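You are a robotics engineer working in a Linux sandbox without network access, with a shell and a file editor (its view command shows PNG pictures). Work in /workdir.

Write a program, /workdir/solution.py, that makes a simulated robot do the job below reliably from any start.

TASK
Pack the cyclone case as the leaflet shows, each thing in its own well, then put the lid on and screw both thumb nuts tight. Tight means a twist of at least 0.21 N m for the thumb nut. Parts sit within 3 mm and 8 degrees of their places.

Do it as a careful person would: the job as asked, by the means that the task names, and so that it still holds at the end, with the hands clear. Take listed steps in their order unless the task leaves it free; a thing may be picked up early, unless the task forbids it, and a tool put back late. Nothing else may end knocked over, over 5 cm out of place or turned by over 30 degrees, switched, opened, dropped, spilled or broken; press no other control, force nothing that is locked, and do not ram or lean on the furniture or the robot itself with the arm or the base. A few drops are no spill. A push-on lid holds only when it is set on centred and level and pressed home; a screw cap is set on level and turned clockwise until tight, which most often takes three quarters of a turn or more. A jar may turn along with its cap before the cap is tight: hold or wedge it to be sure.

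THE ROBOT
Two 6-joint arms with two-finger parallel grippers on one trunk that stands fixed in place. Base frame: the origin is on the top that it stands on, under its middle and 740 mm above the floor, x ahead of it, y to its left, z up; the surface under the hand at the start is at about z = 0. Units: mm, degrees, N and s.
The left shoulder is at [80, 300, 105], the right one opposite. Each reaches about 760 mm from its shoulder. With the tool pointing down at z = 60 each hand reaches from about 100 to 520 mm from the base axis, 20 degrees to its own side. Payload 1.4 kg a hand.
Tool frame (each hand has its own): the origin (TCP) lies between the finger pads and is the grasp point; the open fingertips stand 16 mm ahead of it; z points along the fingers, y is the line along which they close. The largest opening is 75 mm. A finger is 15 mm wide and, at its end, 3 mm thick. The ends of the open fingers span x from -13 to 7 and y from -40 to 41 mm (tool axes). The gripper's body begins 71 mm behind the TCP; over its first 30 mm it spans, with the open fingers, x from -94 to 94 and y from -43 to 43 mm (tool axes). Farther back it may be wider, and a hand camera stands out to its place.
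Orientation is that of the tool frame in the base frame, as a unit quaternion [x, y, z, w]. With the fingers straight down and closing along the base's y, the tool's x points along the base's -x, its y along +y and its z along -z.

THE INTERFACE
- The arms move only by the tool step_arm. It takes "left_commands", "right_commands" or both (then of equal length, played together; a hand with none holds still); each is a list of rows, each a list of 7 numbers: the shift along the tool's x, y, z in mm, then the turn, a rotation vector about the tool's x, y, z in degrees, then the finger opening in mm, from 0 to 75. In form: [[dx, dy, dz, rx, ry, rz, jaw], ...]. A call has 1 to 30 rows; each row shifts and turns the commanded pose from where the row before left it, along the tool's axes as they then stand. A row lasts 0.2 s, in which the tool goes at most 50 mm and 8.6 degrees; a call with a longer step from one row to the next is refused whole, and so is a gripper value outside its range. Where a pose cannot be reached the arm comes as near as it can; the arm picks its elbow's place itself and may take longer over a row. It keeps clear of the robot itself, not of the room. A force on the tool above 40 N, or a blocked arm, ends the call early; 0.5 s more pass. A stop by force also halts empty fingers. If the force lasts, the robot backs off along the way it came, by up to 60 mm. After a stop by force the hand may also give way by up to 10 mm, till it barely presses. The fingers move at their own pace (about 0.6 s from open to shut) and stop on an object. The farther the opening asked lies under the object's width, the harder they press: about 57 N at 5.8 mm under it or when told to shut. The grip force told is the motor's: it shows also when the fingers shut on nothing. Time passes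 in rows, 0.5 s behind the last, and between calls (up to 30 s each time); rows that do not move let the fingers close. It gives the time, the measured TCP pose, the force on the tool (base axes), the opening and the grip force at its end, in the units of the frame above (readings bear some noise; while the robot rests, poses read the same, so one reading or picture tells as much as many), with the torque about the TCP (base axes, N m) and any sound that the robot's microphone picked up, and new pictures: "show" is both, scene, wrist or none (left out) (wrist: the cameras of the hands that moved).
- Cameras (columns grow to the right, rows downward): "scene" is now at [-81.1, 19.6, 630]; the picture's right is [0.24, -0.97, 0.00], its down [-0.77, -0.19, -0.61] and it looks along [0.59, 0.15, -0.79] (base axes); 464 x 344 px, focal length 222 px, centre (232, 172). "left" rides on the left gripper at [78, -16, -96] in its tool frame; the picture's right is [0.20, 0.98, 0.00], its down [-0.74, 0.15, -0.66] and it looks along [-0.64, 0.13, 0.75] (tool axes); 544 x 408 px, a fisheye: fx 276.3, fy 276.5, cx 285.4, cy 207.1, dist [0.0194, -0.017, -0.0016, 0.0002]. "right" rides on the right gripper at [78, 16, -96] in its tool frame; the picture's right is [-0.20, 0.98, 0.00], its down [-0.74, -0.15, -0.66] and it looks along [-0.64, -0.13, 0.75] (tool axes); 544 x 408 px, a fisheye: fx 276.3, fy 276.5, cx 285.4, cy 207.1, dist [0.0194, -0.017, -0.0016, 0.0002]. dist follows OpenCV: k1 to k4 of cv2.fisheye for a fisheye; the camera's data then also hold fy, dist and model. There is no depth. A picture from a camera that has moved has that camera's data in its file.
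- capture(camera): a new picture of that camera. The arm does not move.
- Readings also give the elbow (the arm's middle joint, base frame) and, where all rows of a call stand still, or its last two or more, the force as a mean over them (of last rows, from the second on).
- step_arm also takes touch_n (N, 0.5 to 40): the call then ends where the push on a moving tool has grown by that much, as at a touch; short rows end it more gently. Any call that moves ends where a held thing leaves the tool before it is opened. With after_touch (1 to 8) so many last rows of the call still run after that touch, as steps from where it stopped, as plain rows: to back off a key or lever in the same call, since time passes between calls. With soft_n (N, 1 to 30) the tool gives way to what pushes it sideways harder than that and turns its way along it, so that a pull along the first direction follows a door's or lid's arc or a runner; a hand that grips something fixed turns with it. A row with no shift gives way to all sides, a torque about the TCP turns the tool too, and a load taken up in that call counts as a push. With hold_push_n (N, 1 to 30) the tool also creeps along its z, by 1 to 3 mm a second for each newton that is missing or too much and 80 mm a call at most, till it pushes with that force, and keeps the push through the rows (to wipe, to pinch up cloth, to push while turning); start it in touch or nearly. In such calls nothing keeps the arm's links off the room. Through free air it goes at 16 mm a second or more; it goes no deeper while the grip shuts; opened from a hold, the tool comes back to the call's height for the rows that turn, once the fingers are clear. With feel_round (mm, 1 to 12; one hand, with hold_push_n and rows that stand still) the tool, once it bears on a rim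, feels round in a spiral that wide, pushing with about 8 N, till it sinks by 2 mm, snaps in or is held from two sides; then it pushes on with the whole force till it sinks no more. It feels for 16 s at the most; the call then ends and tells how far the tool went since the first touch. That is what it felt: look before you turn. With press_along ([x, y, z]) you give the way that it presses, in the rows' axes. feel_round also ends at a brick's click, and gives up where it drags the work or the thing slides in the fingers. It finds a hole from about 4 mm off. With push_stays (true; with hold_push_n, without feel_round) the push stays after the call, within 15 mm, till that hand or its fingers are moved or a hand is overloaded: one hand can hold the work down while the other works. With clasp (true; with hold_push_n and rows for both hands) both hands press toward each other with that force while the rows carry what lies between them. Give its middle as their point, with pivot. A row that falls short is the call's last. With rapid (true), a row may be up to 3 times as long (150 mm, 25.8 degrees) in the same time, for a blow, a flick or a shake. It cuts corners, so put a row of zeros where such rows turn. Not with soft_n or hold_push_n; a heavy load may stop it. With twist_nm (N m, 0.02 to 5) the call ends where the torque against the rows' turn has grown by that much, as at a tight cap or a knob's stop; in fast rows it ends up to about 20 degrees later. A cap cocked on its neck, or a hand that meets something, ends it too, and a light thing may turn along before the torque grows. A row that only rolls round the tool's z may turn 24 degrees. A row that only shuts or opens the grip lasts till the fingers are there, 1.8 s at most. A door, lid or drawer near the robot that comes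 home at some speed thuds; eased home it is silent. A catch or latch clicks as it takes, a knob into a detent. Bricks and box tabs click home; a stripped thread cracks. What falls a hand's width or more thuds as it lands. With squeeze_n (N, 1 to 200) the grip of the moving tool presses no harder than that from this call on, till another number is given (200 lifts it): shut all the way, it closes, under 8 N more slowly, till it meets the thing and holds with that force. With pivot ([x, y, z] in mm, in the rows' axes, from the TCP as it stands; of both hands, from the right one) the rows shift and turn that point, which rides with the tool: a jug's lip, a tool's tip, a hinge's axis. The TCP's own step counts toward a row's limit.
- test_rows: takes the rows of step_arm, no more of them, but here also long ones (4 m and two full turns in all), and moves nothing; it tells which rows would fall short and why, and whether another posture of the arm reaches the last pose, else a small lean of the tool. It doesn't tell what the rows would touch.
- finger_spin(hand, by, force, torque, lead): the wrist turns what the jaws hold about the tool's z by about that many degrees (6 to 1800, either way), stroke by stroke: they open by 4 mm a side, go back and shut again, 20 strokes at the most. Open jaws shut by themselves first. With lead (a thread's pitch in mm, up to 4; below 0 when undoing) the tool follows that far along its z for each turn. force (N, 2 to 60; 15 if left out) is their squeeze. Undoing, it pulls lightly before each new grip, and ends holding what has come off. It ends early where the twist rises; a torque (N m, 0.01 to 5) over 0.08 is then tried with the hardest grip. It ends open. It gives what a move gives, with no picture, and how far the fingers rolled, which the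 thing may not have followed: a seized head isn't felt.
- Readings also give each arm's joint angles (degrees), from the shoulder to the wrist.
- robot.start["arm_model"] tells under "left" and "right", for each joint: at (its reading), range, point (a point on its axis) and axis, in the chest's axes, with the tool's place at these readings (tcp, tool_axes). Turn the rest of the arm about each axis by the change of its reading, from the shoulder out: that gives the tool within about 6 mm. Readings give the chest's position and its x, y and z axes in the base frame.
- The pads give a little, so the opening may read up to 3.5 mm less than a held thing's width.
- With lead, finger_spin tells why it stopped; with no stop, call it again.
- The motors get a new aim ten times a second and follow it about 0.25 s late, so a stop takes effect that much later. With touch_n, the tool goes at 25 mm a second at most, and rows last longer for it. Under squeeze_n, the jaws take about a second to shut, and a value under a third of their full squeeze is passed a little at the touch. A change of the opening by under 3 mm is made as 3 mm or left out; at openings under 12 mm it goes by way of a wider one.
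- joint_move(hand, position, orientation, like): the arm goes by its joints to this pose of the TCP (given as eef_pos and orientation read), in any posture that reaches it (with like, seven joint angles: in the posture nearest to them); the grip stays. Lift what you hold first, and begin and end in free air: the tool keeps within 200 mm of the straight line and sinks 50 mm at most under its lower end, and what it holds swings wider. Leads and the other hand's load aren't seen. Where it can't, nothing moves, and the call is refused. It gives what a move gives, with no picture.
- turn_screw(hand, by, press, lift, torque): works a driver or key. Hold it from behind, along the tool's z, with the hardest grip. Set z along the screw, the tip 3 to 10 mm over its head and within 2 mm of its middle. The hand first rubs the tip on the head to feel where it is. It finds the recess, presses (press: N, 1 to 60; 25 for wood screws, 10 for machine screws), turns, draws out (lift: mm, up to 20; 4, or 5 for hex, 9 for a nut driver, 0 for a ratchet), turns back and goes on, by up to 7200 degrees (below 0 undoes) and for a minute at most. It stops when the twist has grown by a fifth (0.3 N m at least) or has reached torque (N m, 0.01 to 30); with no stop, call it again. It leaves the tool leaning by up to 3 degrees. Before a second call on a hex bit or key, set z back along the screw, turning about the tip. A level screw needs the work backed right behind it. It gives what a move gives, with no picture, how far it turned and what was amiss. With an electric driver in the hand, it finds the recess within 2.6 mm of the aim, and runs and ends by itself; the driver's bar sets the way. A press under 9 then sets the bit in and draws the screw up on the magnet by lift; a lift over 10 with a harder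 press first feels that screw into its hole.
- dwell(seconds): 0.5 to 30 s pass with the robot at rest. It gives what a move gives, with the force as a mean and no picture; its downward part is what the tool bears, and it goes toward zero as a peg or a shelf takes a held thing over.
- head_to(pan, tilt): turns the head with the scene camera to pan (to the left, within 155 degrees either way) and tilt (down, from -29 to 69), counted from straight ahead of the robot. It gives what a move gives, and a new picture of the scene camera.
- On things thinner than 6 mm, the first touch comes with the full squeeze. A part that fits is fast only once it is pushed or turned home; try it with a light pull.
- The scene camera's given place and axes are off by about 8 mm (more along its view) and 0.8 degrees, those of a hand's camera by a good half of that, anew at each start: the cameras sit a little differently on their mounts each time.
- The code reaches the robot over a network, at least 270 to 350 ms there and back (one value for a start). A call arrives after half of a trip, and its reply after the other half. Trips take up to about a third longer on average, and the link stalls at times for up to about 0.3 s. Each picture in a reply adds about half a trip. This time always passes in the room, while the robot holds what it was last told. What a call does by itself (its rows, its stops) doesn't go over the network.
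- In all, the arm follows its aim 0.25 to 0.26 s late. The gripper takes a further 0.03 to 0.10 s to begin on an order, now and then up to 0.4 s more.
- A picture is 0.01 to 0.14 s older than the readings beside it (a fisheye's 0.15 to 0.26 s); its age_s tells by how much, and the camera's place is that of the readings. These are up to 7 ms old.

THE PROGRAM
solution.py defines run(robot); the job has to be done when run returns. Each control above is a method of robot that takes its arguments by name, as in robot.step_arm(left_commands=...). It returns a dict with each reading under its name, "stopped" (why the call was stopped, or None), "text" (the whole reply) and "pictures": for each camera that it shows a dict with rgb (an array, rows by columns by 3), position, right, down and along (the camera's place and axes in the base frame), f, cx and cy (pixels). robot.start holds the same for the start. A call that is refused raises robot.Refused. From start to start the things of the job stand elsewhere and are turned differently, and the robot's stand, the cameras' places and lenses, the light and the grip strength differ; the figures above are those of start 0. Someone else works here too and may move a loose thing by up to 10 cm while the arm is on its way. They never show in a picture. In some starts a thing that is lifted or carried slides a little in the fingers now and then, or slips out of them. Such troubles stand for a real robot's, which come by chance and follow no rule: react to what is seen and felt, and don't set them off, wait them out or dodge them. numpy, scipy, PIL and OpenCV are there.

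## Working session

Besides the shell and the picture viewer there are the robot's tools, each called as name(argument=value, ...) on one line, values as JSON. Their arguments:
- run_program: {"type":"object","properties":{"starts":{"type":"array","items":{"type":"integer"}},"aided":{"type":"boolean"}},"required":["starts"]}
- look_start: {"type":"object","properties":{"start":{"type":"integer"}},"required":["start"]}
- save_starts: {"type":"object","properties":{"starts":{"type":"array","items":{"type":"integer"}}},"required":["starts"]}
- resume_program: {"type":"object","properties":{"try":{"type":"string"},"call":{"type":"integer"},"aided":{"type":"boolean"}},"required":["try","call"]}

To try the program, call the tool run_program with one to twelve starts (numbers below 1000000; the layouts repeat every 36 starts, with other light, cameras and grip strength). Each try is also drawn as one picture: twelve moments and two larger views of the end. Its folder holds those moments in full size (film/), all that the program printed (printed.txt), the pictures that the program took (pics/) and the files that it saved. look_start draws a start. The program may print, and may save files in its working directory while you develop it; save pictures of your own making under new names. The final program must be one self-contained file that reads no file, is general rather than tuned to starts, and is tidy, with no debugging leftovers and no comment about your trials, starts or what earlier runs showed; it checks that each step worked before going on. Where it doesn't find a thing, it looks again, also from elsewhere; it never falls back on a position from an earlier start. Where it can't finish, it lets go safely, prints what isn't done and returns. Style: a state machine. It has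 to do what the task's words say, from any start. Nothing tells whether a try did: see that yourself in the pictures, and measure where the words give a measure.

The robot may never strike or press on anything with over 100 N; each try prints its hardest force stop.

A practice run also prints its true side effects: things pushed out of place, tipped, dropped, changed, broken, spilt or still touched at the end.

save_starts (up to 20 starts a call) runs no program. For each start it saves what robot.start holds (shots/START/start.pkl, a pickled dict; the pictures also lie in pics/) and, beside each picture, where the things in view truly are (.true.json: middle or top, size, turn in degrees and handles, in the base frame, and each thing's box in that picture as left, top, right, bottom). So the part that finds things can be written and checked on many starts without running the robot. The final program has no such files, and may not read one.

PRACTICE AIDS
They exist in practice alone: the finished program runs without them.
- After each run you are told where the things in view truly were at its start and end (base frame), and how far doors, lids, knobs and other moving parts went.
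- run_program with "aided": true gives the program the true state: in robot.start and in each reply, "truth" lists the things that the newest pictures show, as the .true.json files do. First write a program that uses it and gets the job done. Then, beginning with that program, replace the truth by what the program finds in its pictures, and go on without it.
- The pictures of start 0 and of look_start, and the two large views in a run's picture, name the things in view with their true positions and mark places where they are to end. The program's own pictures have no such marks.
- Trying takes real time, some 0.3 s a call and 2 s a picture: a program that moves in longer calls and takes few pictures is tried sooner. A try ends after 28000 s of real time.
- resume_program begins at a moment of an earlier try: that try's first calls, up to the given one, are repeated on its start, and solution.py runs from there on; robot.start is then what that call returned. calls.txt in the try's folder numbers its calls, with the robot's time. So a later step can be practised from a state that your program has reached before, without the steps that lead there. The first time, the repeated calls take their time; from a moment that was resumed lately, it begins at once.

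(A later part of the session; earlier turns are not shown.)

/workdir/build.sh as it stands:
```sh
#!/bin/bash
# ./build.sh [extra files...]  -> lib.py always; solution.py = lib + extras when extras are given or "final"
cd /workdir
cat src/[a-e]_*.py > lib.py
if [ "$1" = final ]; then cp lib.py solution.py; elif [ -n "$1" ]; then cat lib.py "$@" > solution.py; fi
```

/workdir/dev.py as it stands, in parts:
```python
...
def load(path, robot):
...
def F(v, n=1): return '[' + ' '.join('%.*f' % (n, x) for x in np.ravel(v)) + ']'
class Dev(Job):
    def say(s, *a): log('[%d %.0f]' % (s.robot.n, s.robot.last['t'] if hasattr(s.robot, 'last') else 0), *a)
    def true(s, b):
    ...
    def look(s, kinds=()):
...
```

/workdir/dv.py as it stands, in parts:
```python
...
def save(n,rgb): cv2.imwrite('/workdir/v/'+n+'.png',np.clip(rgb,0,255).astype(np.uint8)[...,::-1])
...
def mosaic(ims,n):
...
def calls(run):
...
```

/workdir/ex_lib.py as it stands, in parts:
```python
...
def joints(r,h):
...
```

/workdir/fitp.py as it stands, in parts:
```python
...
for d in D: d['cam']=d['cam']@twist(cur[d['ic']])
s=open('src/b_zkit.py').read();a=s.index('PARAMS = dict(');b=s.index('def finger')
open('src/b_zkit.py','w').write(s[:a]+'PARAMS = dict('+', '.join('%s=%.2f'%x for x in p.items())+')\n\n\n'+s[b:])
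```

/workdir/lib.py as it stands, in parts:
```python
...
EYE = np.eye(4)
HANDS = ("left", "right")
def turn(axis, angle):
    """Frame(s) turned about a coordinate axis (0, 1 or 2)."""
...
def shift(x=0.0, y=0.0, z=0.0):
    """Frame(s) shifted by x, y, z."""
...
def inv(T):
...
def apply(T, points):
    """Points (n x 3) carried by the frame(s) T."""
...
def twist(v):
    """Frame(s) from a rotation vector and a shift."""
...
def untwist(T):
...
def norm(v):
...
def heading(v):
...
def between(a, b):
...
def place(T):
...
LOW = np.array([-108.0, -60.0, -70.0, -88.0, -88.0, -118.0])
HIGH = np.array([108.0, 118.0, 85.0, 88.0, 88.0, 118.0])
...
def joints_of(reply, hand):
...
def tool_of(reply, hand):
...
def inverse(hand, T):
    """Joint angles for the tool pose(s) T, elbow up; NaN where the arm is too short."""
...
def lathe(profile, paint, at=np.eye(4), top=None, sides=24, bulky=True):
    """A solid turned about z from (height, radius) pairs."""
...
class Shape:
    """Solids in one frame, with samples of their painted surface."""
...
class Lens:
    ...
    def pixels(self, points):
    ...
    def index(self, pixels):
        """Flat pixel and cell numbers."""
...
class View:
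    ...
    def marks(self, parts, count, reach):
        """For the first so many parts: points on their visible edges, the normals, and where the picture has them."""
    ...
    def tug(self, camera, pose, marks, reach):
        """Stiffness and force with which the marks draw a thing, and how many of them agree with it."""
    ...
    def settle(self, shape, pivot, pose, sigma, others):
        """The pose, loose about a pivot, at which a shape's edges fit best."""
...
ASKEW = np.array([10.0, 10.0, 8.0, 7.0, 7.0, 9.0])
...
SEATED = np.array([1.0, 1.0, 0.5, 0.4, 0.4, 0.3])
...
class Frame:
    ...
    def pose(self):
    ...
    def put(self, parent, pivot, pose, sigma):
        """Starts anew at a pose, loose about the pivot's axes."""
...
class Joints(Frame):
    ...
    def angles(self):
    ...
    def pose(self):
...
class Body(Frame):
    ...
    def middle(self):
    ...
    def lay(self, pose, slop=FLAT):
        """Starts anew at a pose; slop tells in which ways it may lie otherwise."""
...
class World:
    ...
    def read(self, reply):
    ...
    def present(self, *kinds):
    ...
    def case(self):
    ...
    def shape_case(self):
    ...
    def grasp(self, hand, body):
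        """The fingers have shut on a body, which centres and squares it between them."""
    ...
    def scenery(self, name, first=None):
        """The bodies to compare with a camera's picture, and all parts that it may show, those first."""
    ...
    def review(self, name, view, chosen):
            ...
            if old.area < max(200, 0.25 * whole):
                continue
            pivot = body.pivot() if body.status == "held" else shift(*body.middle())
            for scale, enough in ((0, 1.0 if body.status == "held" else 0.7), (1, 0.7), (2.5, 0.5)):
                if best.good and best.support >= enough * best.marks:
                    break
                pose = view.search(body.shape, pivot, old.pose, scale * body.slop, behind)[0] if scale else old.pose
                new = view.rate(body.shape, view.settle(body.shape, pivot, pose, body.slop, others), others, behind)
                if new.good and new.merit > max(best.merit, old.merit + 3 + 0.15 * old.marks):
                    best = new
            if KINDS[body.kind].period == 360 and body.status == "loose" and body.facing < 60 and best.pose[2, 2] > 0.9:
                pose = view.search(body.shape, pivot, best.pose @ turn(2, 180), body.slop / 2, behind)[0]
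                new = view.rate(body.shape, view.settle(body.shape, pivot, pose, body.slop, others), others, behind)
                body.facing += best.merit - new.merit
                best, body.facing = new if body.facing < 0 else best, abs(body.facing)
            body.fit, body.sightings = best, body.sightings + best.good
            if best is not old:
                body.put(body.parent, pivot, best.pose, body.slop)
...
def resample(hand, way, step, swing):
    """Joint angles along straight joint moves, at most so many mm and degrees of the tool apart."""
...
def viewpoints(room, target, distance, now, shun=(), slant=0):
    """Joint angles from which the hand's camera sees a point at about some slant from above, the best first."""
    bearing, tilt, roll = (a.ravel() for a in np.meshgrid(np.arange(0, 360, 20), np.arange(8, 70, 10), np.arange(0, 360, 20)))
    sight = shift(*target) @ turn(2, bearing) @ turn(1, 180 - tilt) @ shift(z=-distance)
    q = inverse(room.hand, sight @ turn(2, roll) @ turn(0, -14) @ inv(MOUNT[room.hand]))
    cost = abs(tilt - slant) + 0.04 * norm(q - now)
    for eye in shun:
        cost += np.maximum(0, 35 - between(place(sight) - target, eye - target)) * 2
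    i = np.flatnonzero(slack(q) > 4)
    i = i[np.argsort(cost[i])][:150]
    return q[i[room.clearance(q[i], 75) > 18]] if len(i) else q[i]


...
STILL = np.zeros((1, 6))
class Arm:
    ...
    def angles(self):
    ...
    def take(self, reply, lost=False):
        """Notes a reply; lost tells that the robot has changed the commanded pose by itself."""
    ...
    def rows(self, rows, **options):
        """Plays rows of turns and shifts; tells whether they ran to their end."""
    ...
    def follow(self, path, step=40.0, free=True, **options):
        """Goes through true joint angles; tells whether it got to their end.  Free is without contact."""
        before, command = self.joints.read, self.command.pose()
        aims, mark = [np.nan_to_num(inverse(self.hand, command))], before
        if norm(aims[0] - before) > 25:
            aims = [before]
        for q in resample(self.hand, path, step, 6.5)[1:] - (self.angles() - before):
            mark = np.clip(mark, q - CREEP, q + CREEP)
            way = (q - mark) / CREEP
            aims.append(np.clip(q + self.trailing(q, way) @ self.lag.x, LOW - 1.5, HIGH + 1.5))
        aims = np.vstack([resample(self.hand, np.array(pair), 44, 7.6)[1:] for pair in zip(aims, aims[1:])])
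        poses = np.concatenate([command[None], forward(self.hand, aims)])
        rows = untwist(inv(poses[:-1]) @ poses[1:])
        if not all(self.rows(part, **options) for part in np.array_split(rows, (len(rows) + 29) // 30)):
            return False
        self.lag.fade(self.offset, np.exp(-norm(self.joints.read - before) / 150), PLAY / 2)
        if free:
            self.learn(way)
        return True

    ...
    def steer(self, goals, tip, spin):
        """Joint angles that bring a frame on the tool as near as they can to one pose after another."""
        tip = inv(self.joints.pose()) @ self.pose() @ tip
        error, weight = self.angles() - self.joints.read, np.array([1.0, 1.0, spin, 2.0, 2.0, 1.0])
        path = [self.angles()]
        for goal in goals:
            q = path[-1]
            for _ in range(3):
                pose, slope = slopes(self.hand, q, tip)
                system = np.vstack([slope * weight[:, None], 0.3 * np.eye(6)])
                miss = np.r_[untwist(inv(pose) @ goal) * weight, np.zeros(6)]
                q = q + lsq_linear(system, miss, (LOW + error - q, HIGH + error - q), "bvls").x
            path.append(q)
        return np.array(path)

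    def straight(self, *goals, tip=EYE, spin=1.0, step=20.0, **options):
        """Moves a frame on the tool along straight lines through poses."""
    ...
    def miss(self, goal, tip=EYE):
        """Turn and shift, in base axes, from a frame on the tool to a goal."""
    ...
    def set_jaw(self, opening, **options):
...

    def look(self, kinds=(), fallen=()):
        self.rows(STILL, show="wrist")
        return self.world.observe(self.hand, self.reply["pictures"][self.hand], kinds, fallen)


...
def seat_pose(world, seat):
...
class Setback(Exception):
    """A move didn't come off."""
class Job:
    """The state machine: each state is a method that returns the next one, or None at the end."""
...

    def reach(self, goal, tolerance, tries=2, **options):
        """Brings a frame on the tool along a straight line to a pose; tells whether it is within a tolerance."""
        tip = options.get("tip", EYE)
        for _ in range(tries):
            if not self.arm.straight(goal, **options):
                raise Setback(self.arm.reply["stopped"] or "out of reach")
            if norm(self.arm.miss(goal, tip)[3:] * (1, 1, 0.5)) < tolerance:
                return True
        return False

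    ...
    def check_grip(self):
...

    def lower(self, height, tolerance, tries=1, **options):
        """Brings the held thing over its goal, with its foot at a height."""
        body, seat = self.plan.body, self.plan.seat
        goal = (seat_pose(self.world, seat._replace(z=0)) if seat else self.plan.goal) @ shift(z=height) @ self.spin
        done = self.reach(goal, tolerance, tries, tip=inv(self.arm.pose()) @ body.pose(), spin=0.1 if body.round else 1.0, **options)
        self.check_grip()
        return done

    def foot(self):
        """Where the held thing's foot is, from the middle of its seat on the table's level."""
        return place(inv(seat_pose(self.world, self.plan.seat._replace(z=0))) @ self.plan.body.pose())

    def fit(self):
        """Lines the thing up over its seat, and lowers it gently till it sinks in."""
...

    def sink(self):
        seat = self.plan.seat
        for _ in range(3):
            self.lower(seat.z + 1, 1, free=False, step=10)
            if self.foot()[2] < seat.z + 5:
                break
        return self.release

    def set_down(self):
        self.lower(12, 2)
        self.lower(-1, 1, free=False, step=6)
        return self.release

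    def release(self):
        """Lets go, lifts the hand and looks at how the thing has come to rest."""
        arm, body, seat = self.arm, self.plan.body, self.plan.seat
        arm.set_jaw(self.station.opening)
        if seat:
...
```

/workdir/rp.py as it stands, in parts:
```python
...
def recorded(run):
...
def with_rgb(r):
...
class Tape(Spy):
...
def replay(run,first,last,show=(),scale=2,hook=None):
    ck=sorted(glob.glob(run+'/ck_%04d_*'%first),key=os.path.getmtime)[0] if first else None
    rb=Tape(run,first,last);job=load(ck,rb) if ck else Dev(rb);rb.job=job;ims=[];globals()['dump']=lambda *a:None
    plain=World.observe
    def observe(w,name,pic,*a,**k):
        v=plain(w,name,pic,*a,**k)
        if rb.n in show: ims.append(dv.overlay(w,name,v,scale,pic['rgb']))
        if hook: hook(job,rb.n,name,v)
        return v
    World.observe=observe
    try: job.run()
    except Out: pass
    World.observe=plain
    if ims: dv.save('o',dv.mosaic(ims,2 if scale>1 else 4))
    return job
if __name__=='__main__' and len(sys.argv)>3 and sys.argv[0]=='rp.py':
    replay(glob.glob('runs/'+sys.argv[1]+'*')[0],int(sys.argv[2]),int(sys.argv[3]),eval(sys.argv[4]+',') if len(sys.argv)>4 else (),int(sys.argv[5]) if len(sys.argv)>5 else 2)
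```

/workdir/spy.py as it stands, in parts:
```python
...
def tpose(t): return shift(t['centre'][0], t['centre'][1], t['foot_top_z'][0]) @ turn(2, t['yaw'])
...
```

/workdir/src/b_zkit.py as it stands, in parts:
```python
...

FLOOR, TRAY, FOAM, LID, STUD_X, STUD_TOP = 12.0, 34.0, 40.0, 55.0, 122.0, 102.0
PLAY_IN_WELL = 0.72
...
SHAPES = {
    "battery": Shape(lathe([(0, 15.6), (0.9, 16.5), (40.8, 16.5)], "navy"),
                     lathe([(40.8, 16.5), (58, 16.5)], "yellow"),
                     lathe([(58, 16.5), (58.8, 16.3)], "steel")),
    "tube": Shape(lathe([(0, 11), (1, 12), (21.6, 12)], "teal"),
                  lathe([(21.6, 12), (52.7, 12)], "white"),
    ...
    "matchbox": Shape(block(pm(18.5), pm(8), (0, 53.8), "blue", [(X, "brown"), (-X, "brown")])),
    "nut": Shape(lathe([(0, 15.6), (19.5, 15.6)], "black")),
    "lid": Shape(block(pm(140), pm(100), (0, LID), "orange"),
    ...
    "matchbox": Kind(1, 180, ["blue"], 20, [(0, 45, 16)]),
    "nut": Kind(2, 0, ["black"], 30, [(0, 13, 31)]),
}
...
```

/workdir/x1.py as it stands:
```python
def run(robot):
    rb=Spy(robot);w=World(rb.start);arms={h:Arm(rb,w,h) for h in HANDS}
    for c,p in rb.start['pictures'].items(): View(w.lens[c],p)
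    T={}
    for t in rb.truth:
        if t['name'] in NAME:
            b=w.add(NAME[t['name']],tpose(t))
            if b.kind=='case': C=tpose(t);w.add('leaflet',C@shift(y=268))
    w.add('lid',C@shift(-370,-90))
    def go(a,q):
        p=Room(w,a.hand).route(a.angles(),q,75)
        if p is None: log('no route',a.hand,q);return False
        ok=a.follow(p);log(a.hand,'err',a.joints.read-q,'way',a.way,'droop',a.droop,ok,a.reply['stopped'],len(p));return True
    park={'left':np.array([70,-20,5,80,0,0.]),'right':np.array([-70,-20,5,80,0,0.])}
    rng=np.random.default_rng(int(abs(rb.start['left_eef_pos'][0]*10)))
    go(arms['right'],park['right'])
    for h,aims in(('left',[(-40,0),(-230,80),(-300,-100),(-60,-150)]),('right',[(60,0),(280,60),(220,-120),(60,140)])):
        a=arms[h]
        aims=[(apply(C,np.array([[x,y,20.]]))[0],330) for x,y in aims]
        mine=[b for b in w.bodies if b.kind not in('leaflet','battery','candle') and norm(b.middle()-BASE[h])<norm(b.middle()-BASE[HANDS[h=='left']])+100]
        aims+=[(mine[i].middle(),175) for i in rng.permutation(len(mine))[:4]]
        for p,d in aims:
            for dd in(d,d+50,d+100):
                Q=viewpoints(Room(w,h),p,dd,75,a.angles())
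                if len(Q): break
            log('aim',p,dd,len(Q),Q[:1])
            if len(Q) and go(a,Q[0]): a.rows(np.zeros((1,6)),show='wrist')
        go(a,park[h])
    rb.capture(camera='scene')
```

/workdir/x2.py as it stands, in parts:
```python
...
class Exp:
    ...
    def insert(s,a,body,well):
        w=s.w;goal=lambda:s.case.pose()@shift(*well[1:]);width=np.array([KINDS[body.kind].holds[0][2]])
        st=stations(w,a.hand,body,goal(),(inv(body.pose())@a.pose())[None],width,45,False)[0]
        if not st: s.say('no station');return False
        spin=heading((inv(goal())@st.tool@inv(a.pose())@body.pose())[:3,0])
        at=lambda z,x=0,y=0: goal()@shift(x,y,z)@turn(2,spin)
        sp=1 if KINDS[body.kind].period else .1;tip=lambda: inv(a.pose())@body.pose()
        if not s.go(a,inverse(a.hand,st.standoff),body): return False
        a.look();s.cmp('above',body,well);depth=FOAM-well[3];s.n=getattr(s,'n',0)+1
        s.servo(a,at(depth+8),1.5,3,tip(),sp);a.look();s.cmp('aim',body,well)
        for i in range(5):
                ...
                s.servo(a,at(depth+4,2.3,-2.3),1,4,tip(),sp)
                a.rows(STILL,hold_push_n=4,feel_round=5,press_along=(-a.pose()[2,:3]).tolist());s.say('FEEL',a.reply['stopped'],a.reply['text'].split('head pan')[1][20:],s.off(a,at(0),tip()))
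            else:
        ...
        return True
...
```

View /workdir/v/o.png

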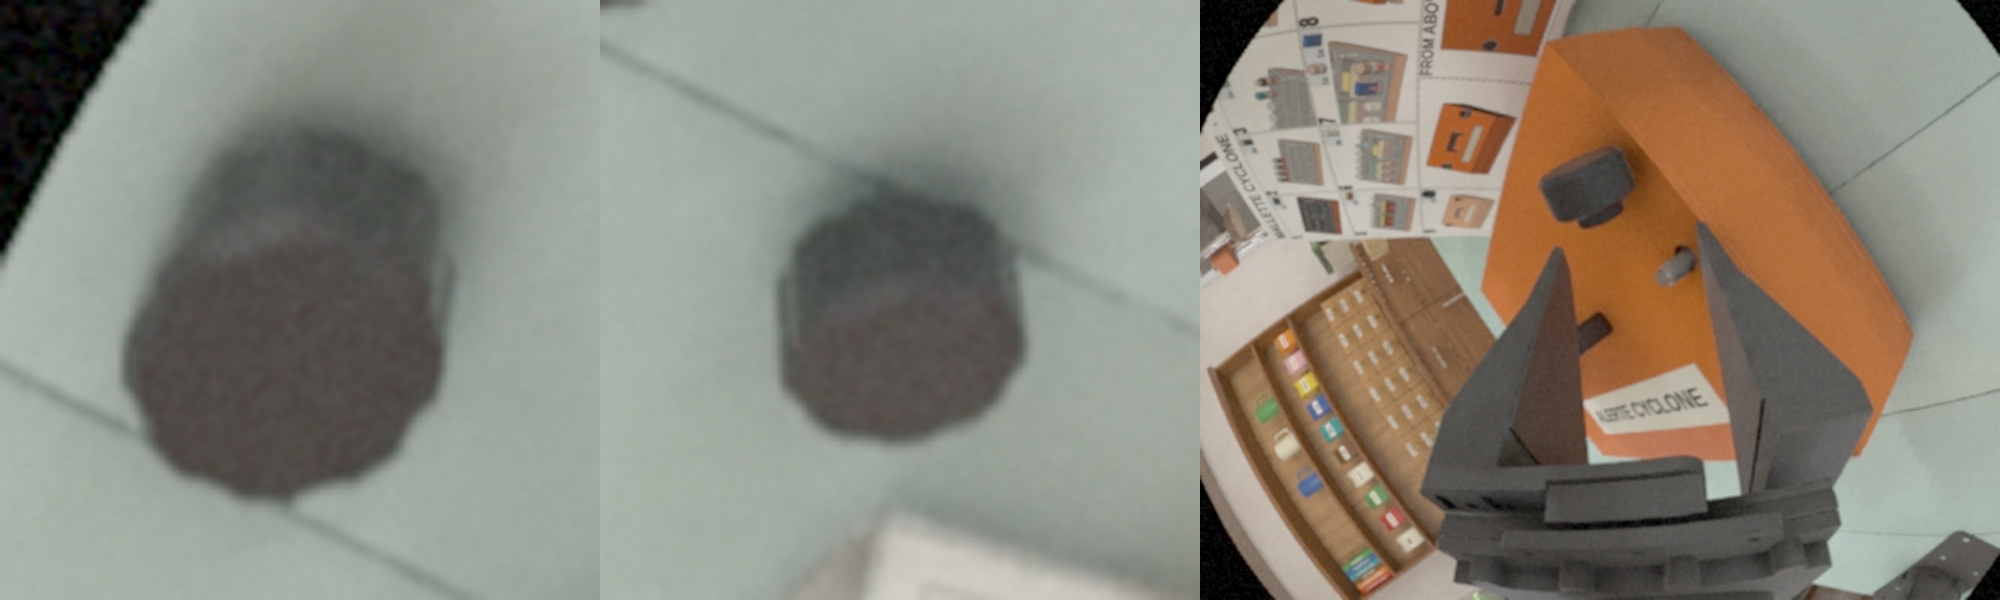

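```bash
cd /workdir; cat > fitnut.py <<'E'
exec(open('rp.py').read().split("if __name__")[0])
from scipy.optimize import minimize
run='runs/020_start2';C=recorded(run)
# samples: (view, initial pose, sigma, others)
S=[]
def world_at(ck,n):
    job=load(glob.glob(run+'/ck_%04d_*'%ck)[0],None);return job.world
def hook(job,n,name,v):
    w=job.world
    for b in w.present('nut'):
        if b.status=='loose' and n<472 and b.fit and norm(b.middle()-place(v.camera))<260:
            bodies,parts=w.scenery(name,[b]);c=copy(v);c.mount=type('M',(),{'pose':lambda s,T=v.camera:T})()
            S.append((c,b.pose(),np.array([.01,.01,.01,3,3,.7]),parts[1:]))
        if b.status=='held' and n in(474,476,479):
            bodies,parts=w.scenery(name,[b]);c=copy(v);c.mount=type('M',(),{'pose':lambda s,T=v.camera:T})()
            S.append((c,job.arm.pose()@inv(job.plan.pick.hold),np.array([1,1,.01,2,2,2]),parts[1:]))
import io,contextlib
with contextlib.redirect_stdout(io.StringIO()): replay(run,446 if 0 else int(os.path.basename(sorted(glob.glob(run+'/ck_*watch*'))[0])[3:7]),476,hook=hook)
print(len(S))
def shape(r,z0,ch,z1,rc): return Shape(lathe([(0,rc),(z0,rc)],'black'),lathe([(z0,r-ch),(z0+ch,r),(z1-ch,r),(z1,r-ch)],'black'))
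def score(p,show=False):
    sh=shape(*p);t=0;ims=[]
    for v,T,sig,others in S:
        T=v.settle(sh,T@shift(z=12),T,sig,others);T=v.settle(sh,T@shift(z=12),T,sig,others)
        m=v.marks([(sh,T),*others],1,2)[0];s=v.tug(v.camera,T,m,2)[2];t+=s/max(len(m[0]),1)
        if show:
            u=v.lens.pixels(apply(inv(v.camera)@T,m[0]));c=u.mean(0).astype(int);im=cv2.resize(dv.gam(np.pad(v.rgb,((50,50),(50,50),(0,0)))[c[1]:c[1]+100,c[0]:c[0]+100]*1.3,.55),None,fx=4,fy=4,interpolation=cv2.INTER_CUBIC)
            for a in u: cv2.circle(im,tuple(np.int32((a-c+50.5)*4)),2,(0,255,0),-1)
            ims.append(im)
    if show: dv.save('o',dv.mosaic(ims[-10:],5))
    return t/len(S)
for r in (15.3,15.7,16):
  for z0 in (5,6,7):
    print(r,z0,[round(score((r,z0,ch,22,8.5)),3) for ch in (.5,1,1.5,2)])
score((15.7,6,1.2,22,8.5),True)
E
python fitnut.py
```

```text
9
15.3 5 [np.float64(0.771), np.float64(0.808), np.float64(0.826), np.float64(0.835)]
15.3 6 [np.float64(0.816), np.float64(0.84), np.float64(0.838), np.float64(0.825)]
15.3 7 [np.float64(0.832), np.float64(0.833), np.float64(0.815), np.float64(0.777)]
15.7 5 [np.float64(0.783), np.float64(0.824), np.float64(0.831), np.float64(0.849)]
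15.7 6 [np.float64(0.814), np.float64(0.846), np.float64(0.85), np.float64(0.841)]
15.7 7 [np.float64(0.855), np.float64(0.863), np.float64(0.849), np.float64(0.828)]
16 5 [np.float64(0.748), np.float64(0.822), np.float64(0.848), np.float64(0.854)]
16 6 [np.float64(0.817), np.float64(0.851), np.float64(0.85), np.float64(0.848)]
16 7 [np.float64(0.842), np.float64(0.859), np.float64(0.847), np.float64(0.821)]
```

View /workdir/v/o.png

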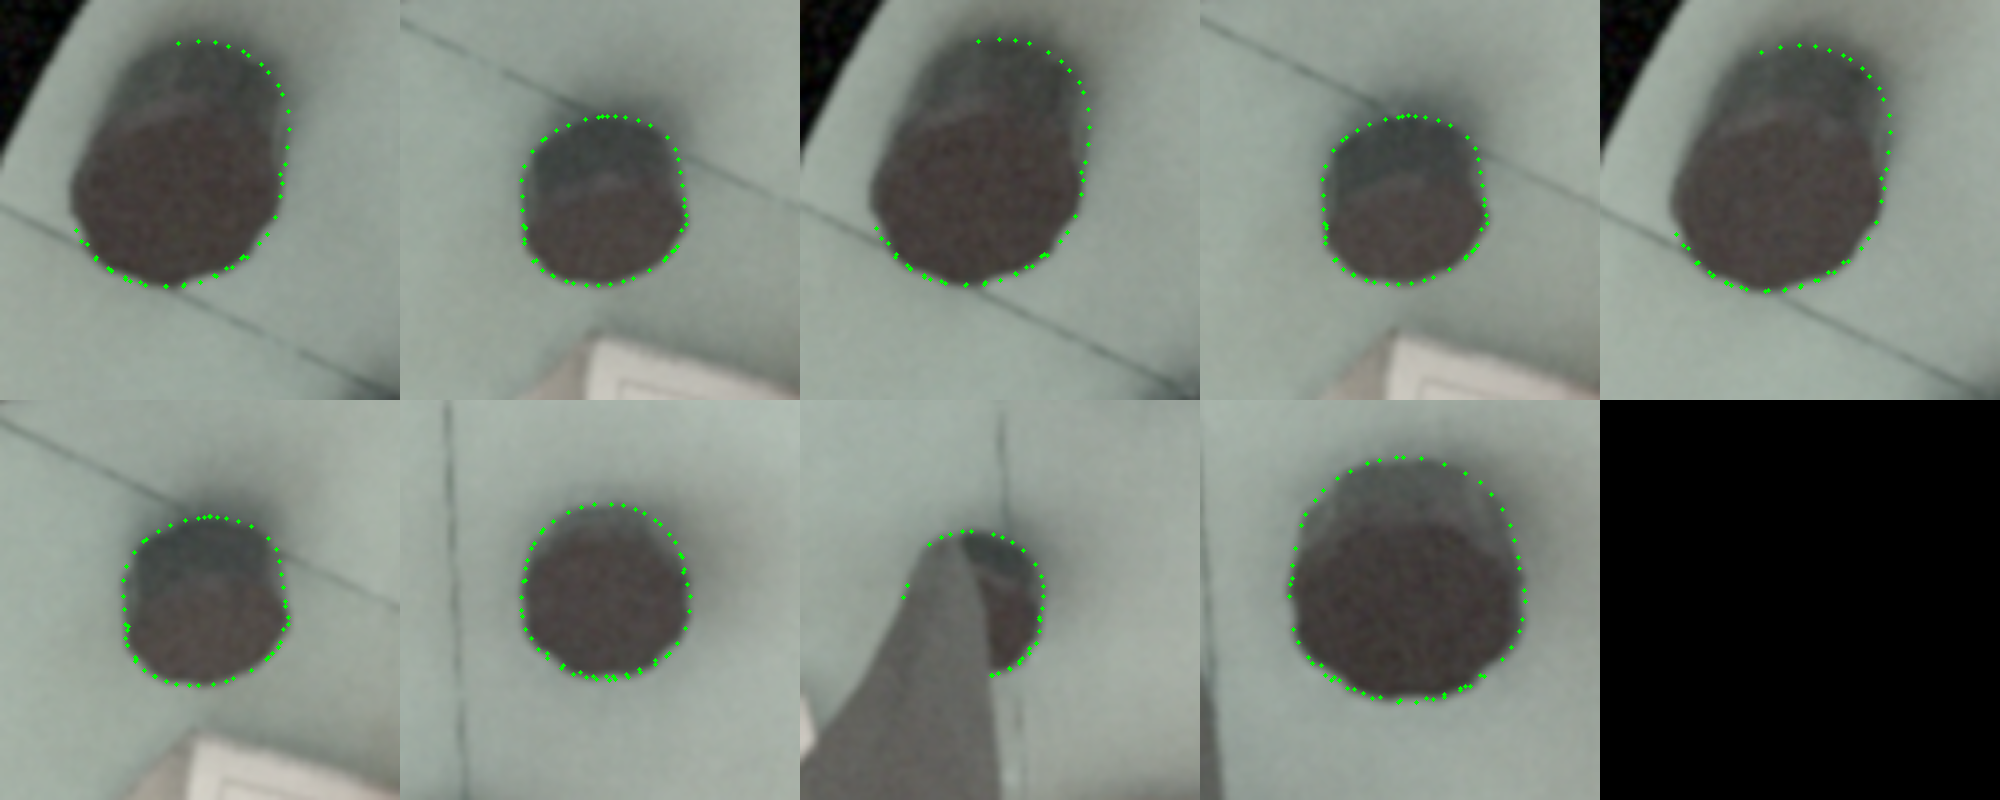

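```bash
cd /workdir; head -30 runs/020_start2/log.txt | cut -c1-150; python - <<'E'
s=open('src/b_zkit.py').read()
s=s.replace('''Shape(lathe([(0, 15.6), (19.5, 15.6)], "black")),''','''Shape(lathe([(0, 8.5), (6.6, 8.5)], "black"),
                 lathe([(6.6, 14.6), (7.7, 15.7), (20.9, 15.7), (22, 14.6)], "black")),''')
s=s.replace('30, [(0, 13, 31)]','30, [(0, 14, 32)]')
open('src/b_zkit.py','w').write(s)
E
./build.sh; cat > fitlid.py <<'E'
exec(open('rp.py').read().split("if __name__")[0])
import io,contextlib
src=open('src/b_zkit.py').read()
def score(LIDh,top,under,tray,verbose=False):
    t=src.replace('12.0, 34.0, 40.0, 55.0','12.0, %f, 40.0, %f'%(tray,LIDh)).replace('75.5',str(under)).replace('84.6',str(top))
    g=dict(globals());exec(t,g);SHAPES['lid'],SHAPES['case']=g['SHAPES']['lid'],g['SHAPES']['case']
    out=[]
    for run in ('runs/019_start2',):
        C=recorded(run)
        job=load(run+'/ck_0421_approach.pkl',None);w=job.world;w.shape_case();lid=w.present('lid')[0]
        tot=[]
        for n in range(422,461):
            r=with_rgb(C[n-416][2]);w.read(r)
            if n in(427,442): w.grasp('left',lid)
            if n==434: lid.lay(shift(*place(lid.pose())[:2])@turn(2,heading(lid.pose()[:3,0])))
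            if n==457: T=w.case.pose()@shift(z=33.3);lid.lay(T,ASKEW);lid.put(w.case,T,T,SEATED*(.1,.1,1,1,1,.1))
            for c,p in r['pictures'].items():
                v=w.observe(c,p);B,P=w.scenery(c,[lid,w.case]);M=v.marks(P,2,2)
                tot.append([v.tug(v.camera,b.pose(),m,2)[2] if len(m[0]) else 0 for b,m in zip(B,M)]+[len(m[0]) for m in M])
                if verbose: print(n,c,np.round(tot[-1]),untwist(inv(w.case.pose())@lid.pose()))
        tot=np.sum(tot,0);out.append(tot[:2]/tot[2:])
    return np.round(np.mean(out,0),3)
if len(sys.argv)>1: print(score(*map(float,sys.argv[1:]),True))
else:
  for p in [(55,84.6,75.5,34),(55,84.6,75.5,33),(56,86,76.5,33),(57,87,77.5,33),(56,87,77,33),(55,87,77,33),(55,86,76,33),(54,85,75,33),(56,86,76.5,35)]: print(p,score(*p),flush=True)
E
python fitlid.py
```

```text
[416 825] choose > inspect  cpu 0
[419 837]    look 
[421 840]    look 
[421 840] inspect > choose  cpu 1
[421 840] choose > approach lid left cost 24 lean 45 open 35 at [599 449 42] -> table[280 400 0] cpu 0
[423 846]    look lid loose fit 2.3 156/170 
[424 848]    reach [-0.2 -0.1 0.1 0.3 0.9 -0.1]
[425 849]    look lid loose fit 2.0 217/256 
[426 850]    reach [-0.1 0.3 -0.2 -0.4 -0.8 -2.2]
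[426 850] approach > grip  cpu 0
[427 852] grip > lift 13.8 cpu 0
[429 854]    look lid held fit 2.3 163/248 
[429 854] lift > carry  cpu 0
[431 859]    look lid held fit 2.6 210/246 
[431 859] carry > set_down  cpu 0
[433 862] set_down > release  cpu 0
[436 866]    look lid loose fit 2.4 140/150 
[436 866] release > choose  cpu 0
[436 866] choose > approach lid left cost 10 lean 10 open 35 at [280 399 42] -> (0, 0) cpu 0
[438 870]    look lid loose fit 2.5 215/230 
[439 872]    reach [-0.1 -0.1 0.1 2.5 -0.4 1.5]
[440 873]    look lid loose fit 2.7 241/256 
[441 875]    reach [0.1 -0.2 0.1 1.2 0.1 -0.3]
[441 875] approach > grip  cpu 0
[442 876] grip > lift 13.8 cpu 0
[443 878] SETBACK lift Setback('out of reach')
[443 878] lift > recover  cpu 0
[446 881]    look lid held fit 2.5 224/256 
[446 881] recover > carry  cpu 0
[448 888]    look lid held fit 2.9 227/261 
(55, 84.6, 75.5, 34) [0.88 0.73]
(55, 84.6, 75.5, 33) [0.88 0.76]
(56, 86, 76.5, 33) [0.87 0.75]
(57, 87, 77.5, 33) [0.87 0.75]
(56, 87, 77, 33) [0.86 0.76]
(55, 87, 77, 33) [0.85 0.76]
(55, 86, 76, 33) [0.86 0.76]
(54, 85, 75, 33) [0.86 0.76]
(56, 86, 76.5, 35) [0.87 0.71]
```

```bash
cd /workdir; sed -i 's/= 12.0, 34.0, 40.0, 55.0, 122.0, 102.0/= 12.0, 33.0, 40.0, 55.0, 122.0, 102.0/' src/b_zkit.py; ./build.sh; python - <<'E'
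from dv import *
C=calls('runs/020_start2')
for n in (442,443,444,445):
    r=C[n-416][2];t=r['text'];print(n,joints_of(r,'left'),r['left_eef_pos'],t[t.find('head pan')+25:][:400], np.round(C[n-416][1]['left_commands'],1).tolist())
E
```

```text
442 [19.7 11.7 14.6 75.8  3.5 14.8] [267.5, 396.6, 83.5] 1] [[0.0, 0.0, 0.0, 0.0, 0.0, 0.0, 0.0]]
443 [19.5  7.3  4.6 86.2  3.5 14.8] [269.8, 396.6, 144.4] 1] [[5.3, 1.1, -32.1, -0.1, -1.9, 0.1, 0.0], [5.1, 0.1, -22.8, -0.0, -0.0, 0.0, 0.0], [5.3, 0.8, -21.9, -1.7, -3.7, 0.3, 0.0], [3.5, 0.8, -21.6, -2.0, -5.7, 0.3, 0.0]]
444 [19.5  7.3  4.6 86.2  3.5 14.8] [269.8, 396.6, 144.4] 1] [[0.0, 0.0, 0.0, 0.0, 0.0, 0.0, 0.0]]
445 [19.5  6.8  4.5 86.3  3.5 14.8] [269.6, 396.7, 146.4] 1] [[1.5, 1.1, -19.3, -1.1, -2.7, -0.0, 0.0], [1.8, 0.8, -13.4, -1.4, -3.4, 0.3, 0.0], [0.9, 1.0, -13.4, -1.2, -3.5, 0.2, 0.0]]
```

```bash
cd /workdir; python - <<'E'
from dv import *
C=calls('runs/020_start2')
for n in (443,445):
    r=C[n-416][2];t=r['text'];print(n,[l for l in t.split('\n') if 'reach' in l or 'command' in l])
exec(open('rp.py').read().split("if __name__")[0])
job=load('runs/020_start2/ck_0446_carry.pkl',None);print(job.world.state.x[:6],job.arms['left'].lag.x[:18],job.arms['left'].angles())
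E
```

```text
443 ['left hand out of reach, approached as far as the arm can: row 3 (row 3: joint 4 at its end (1 is at the shoulder); short by 6.0 mm and 1.0 degrees)']
445 ['left hand out of reach, approached as far as the arm can: row 1 (row 1: joint 4 at its end (1 is at the shoulder); short by 17.0 mm and 2.0 degrees)']
[-0.99  0.36 -0.54 -1.8   0.09  3.63] [-0.03  0.06 -0.35 -0.02  0.02 -0.02  0.21  0.7   0.55  0.29  0.44  0.36  0.    0.    0.    0.    0.    0.  ] [18.48  7.17  3.87 84.46  3.57 18.41]
```

```bash
cd /workdir; python - <<'E'
from dv import *
C=calls('runs/020_start2')
s=pickle.load(open('shots/2/start.pkl','rb'));print([(j['range']) for j in s['arm_model']['left']['joints']] if 'joints' in s['arm_model']['left'] else s['arm_model']['left'])
for n in (443,445):
    T=tool_of(C[n-417][2],'left');print(inverse('left',T),joints_of(C[n-417][2],'left'))
    for r in C[n-416][1]['left_commands']:
        T=T@twist([*r[3:6],*r[:3]]);print('  ',inverse('left',T),place(T))
# all calls of 018: highest commanded pitch that went through
D=calls('runs/018_start2');o=[]
for i in range(1,416):
    k=D[i][1]
    for h in HANDS:
        if h+'_commands' in k:
            q=joints_of(D[i][2],h);o.append((q[3],i,h,q[2]))
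print(sorted(o)[-12:])
E
```

```text
{'at': [0.43, 25.42, 0.0, 75.19, 80.86, 89.56, 0.67], 'range': [[-148.0, 173.0], [-88.0, 118.0], [0.0, 0.0], [2.0, 175.0], [-88.0, 88.0], [2.0, 178.0], [-118.0, 118.0]], 'point': [[60.0, 300.0, -40.9], [80.0, 299.8, 0.0], [80.0, 299.8, 0.0], [193.3, 299.0, 238.5], [445.2, 297.1, 252.3], [482.8, 296.8, 177.3], [442.4, 296.8, 143.0]], 'axis': [[0.0, 0.0, -1.0], [0.0076, 1.0, 0.0], [0.0, 0.0, 0.0], [0.0076, 1.0, 0.0], [0.0076, 1.0, 0.0], [0.9996, -0.0076, -0.0258], [0.0259, 0.0076, 0.9996]], 'slides': [False, False, False, False, False, False, False], 'tcp': [395.0, 295.7, 13.2], 'tool_axes': [[-0.9997, -0.0042, 0.0259], [-0.0044, 1.0, -0.0075], [-0.0259, -0.0076, -0.9996]]}
[19.66 11.75 14.59 75.83  3.43 14.8 ] [19.7 11.7 14.6 75.8  3.5 14.8]
   [19.93  9.46  9.18 81.68  3.1  15.27] [269.29 397.76 115.97]
   [19.97  9.07  4.32 86.9   3.11 15.3 ] [268.51 397.69 139.29]
   [19.7   5.62  1.95 88.7   3.77 15.56] [267.34 398.35 161.75]
   [19.44  0.91  0.6  88.71  4.11 15.99] [266.5  398.34 183.61]
[19.48  7.22  4.56 86.17  3.42 14.76] [19.5  7.3  4.6 86.2  3.5 14.8]
   [19.32  5.39  1.45 88.27  3.75 14.74] [271.18 397.38 163.73]
   [19.    2.51  0.64 88.27  4.25 14.96] [270.75 397.6  177.28]
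   [18.82 -0.14 -0.35 88.27  4.5  15.22] [270.4  397.67 190.72]
[(np.float64(87.4), 359, 'right', np.float64(-23.799999999999997)), (np.float64(87.5), 293, 'left', np.float64(-22.0)), (np.float64(87.5), 294, 'left', np.float64(-22.0)), (np.float64(87.5), 310, 'left', np.float64(-31.9)), (np.float64(87.5), 311, 'left', np.float64(-32.0)), (np.float64(87.5), 378, 'left', np.float64(-22.400000000000006)), (np.float64(87.5), 379, 'left', np.float64(-22.5)), (np.float64(87.5), 415, 'right', np.float64(-36.2)), (np.float64(87.9), 137, 'left', np.float64(-38.2)), (np.float64(87.9), 138, 'left', np.float64(-38.2)), (np.float64(88.1), 71, 'left', np.float64(-48.5)), (np.float64(88.1), 72, 'left', np.float64(-48.5))]
```

```bash
cd /workdir; cat > ed.py <<'E'
def sub(f,a,b,n=1):
    f='/workdir/src/'+f+'.py' if '.' not in f else f
    s=open(f).read(); assert s.count(a)>=1,(f,a); open(f,'w').write(s.replace(a,b) if n==0 else s.replace(a,b,n))
def span(f,a,b,new):
    f='/workdir/src/'+f+'.py' if '.' not in f else f
    s=open(f).read(); i=s.index(a); j=s.index(b,i) if b else len(s); open(f,'w').write(s[:i]+new+s[j:])
E
python - <<'E'
from ed import *
sub('d_move','''        for q in resample(self.hand, path, step, 6.5)[1:] - (self.angles() - before):''','''        margin = np.sqrt(self.lag.cov[self.command.slot, self.command.slot][0, 0])
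        for q in resample(self.hand, path, step, 6.5)[1:] - (self.angles() - before):''')
sub('d_move','LOW - 1.5, HIGH + 1.5))','LOW + margin, HIGH - margin))')
sub('d_move','(LOW + error - q, HIGH + error - q)','(LOW + 0.7 + error - q, HIGH - 0.7 + error - q)')
sub('c_vision','''                if new.good and new.merit > max(best.merit, old.merit + 3 + 0.15 * old.marks):
''','''                swing = between(new.pose[:3, 2], old.pose[:3, 2]) / body.slop[:2].max()
                if new.good and new.merit > max(best.merit, old.merit + 3 + 0.15 * old.marks + swing ** 2 / 4):
''')
span('e_job','    def reach(self, goal','    def look(self','''    def move(self, *goals, **options):
        """Moves the hand along straight lines through poses; a move that falls short is tried once more."""
        if not self.arm.straight(*goals, **options) and (self.arm.reply["stopped"] or not self.arm.straight(goals[-1], **options)):
            raise Setback(self.arm.reply["stopped"] or "out of reach")

    def reach(self, goal, tolerance, tries=2, **options):
        """Brings a frame on the tool to a pose; tells whether it is within a tolerance."""
        for _ in range(tries):
            self.move(goal, **options)
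            if norm(self.arm.miss(goal, options.get("tip", EYE))[3:] * (1, 1, 0.5)) < tolerance:
                return True
        return False

    def withdraw(self):
        """Lifts the hand from its station to the standoff."""
        start = self.arm.pose()
        self.move(shift(z=self.station.rise) @ start, shift(*self.station.lift) @ start, step=25)

''')
span('e_job','    def lower(self, height','    def foot(self)','''    def aim(self, height):
        """The pose of the held thing over its goal, with its foot at a height."""
        seat = self.plan.seat
        return (seat_pose(self.world, seat._replace(z=0)) if seat else self.plan.goal) @ shift(z=height) @ self.spin

    def load(self):
        """The options that make a move steer the held thing."""
        return {"tip": inv(self.arm.pose()) @ self.plan.body.pose(), "spin": 0.1 if self.plan.body.round else 1.0}

    def lower(self, height, tolerance, tries=1, **options):
        self.reach(self.aim(height), tolerance, tries, **self.load(), **options)
        self.check_grip()

    def stir(self, height):
        """Rubs the held thing round its seat, turning it a little to and fro."""
        goal = self.aim(height)
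        ring = [goal @ shift(2.5 * np.cos(a), 2.5 * np.sin(a)) @ turn(2, 1.2 * np.sin(1.5 * a)) for a in np.arange(12) * np.pi / 3]
        self.move(*ring, goal, step=2.5, free=False, **self.load())
        self.check_grip()

''')
span('e_job','    def sink(self)','    def set_down','''    def sink(self):
        """Takes the thing down to its seat; the lid has to get past the foam's edge."""
        seat = self.plan.seat
        lid = seat.kind == "lid"
        self.lower(seat.z + 1 - 3 * lid, 1, free=False, step=10)
        for depth in (0, 4, 8, None):
            if lid:
                self.look()
            if self.foot()[2] < seat.z + (2.2 if lid else 5):
                return self.release
            if depth is not None:
                self.stir(seat.z - depth)
        if lid:
            raise Setback("the lid doesn't go down")
        return self.release

''')
sub('d_move','''    cost = abs(tilt - slant) + 0.04 * norm(q - now)
''','''    cost = abs(tilt - slant) + 0.04 * norm(q - now) + slant * (1 + (sight @ turn(2, roll))[:, 2, 1]) / 6
''')
E
cat > x6.py <<'E'
RESUME=('018',416,'choose')
STOP_AT=lambda j: j.robot.n>600 or sum(j.setbacks.values())>8
def note(s,what):
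    b=s.plan.body;t=s.true(b);c=s.true(s.world.case);r=s.robot.last;h=s.arm.hand
    loc=apply(inv(tpose(c)),np.array([t['centre']]))[0]
    s.say('  ',what,'true',F(loc),'z',t['foot_top_z'],'yaw',t['yaw'],'tilt',t['tilt'],'case',c['centre'][:2],c['yaw'],'| foot',F(s.foot()),'F',r[h+'_contact_force'],'M',r[h+'_moment'],'w',r[h+'_width'],r[h+'_finger_force'],'roll',r[h+'_joint angles'][6],r['stopped'],r['text'].split('head pan')[-1].split('\n')[1:])
def nutfit(s):
    body,seat,arm=s.plan.body,s.plan.seat,s.arm
    if seat.kind!='nut': return Job.fit(s)
    arm.rows(STILL,show='scene')
    s.lower(seat.mouth+7,1);s.look();note(s,'hover')
    s.lower(seat.mouth+5,0.8,2);s.look();note(s,'trim')
    for z in (-2,-7,-12):
        s.lower(seat.mouth+z,1,free=False,step=10);note(s,'down %d'%z)
    s.look();note(s,'looked')
    s.stir(seat.mouth-12);note(s,'stir')
    tip=inv(arm.pose())@body.pose()
    def spin(by,z,**k):
        here=arm.pose()@tip;yaw=heading(here[:3,0]);axis=place(seat_pose(s.world,seat._replace(z=0)))
        goals=[shift(*axis[:2],axis[2]+z)@turn(2,yaw-a) for a in np.linspace(0,by,2+int(abs(by)/15))[1:]]
        return arm.follow(arm.steer(goals,tip,1.0),free=False,**k)
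    for k in range(3):
        spin(np.clip(105-arm.joints.read[5],5,50),s.foot()[2]-7,twist_nm=0.3);note(s,'turn')
    arm.set_jaw(42);note(s,'open')
    for k in range(2):
        z=s.foot()[2];spin(-150,z);note(s,'back')
        arm.set_jaw(0,squeeze_n=15);note(s,'shut')
        spin(150,z-5,twist_nm=0.3);note(s,'turn')
        arm.set_jaw(42);note(s,'open')
    for k in range(4):
        r=s.robot.finger_spin(hand=arm.hand,by=540,force=15,torque=0.35,lead=2.0);arm.take(r,True);note(s,'spin')
        if r['stopped']: break
    arm.set_jaw(45);s.look()
    return None
nutfit.__name__='fit';Dev.fit=nutfit
E
./build.sh spy.py dev.py x6.py; python -c "import solution"
```

```text
(no output)
```

resume_program(try="018_start2", call=416, aided=true)

```text
start 2: the program ran to its end; ended at 1025 s after 84 calls; force stops 0; side effects: none; picture: runs/021_start2/film.png
truly, at the start (base frame, mm): cyclone case middle [368.0, 85.0, 51.0], turned -135.0 degrees; large battery middle [230.0, -293.0, 31.0], turned 99.0 degrees; large battery middle [457.0, -19.0, 31.0], turned -28.0 degrees; large battery middle [186.0, 119.0, 31.0], turned 160.0 degrees; large battery middle [144.0, -164.0, 31.0], turned -14.0 degrees; tablet tube middle [339.0, 264.0, 33.0], turned -139.0 degrees; antiseptic flask middle [688.0, 221.0, 33.0], turned -5.0 degrees; pocket radio middle [114.0, 14.0, 31.0], turned -50.0 degrees; pocket torch middle [155.0, 50.0, 15.0], turned -45.0 degrees; flat sardine tin middle [583.0, 183.0, 30.0], turned -136.0 degrees; flat sardine tin middle [230.0, -74.0, 30.0], turned -135.0 degrees; storm candle middle [528.0, 215.0, 29.0], turned -93.0 degrees; storm candle middle [465.0, 282.0, 29.0], turned -24.0 degrees; storm candle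 middle [403.0, 336.0, 29.0], turned 147.0 degrees; storm matchbox middle [171.0, -45.0, 27.0], turned -127.0 degrees; bandage roll middle [287.0, -89.0, 27.0], turned 44.0 degrees
truly, at the end (base frame, mm): cyclone case middle [368.0, 85.0, 51.0], turned -135.0 degrees; orange lid middle [368.0, 86.0, 77.0], turned -135.0 degrees; thumb nut middle [228.0, -182.0, 11.0], turned -130.0 degrees; thumb nut middle [281.0, -1.0, 105.0], turned -103.0 degrees; cyclone case leaflet middle [579.0, -90.0, 133.0], turned -136.0 degrees
packed 16 tight 0 setbacks 4 calls 500
```

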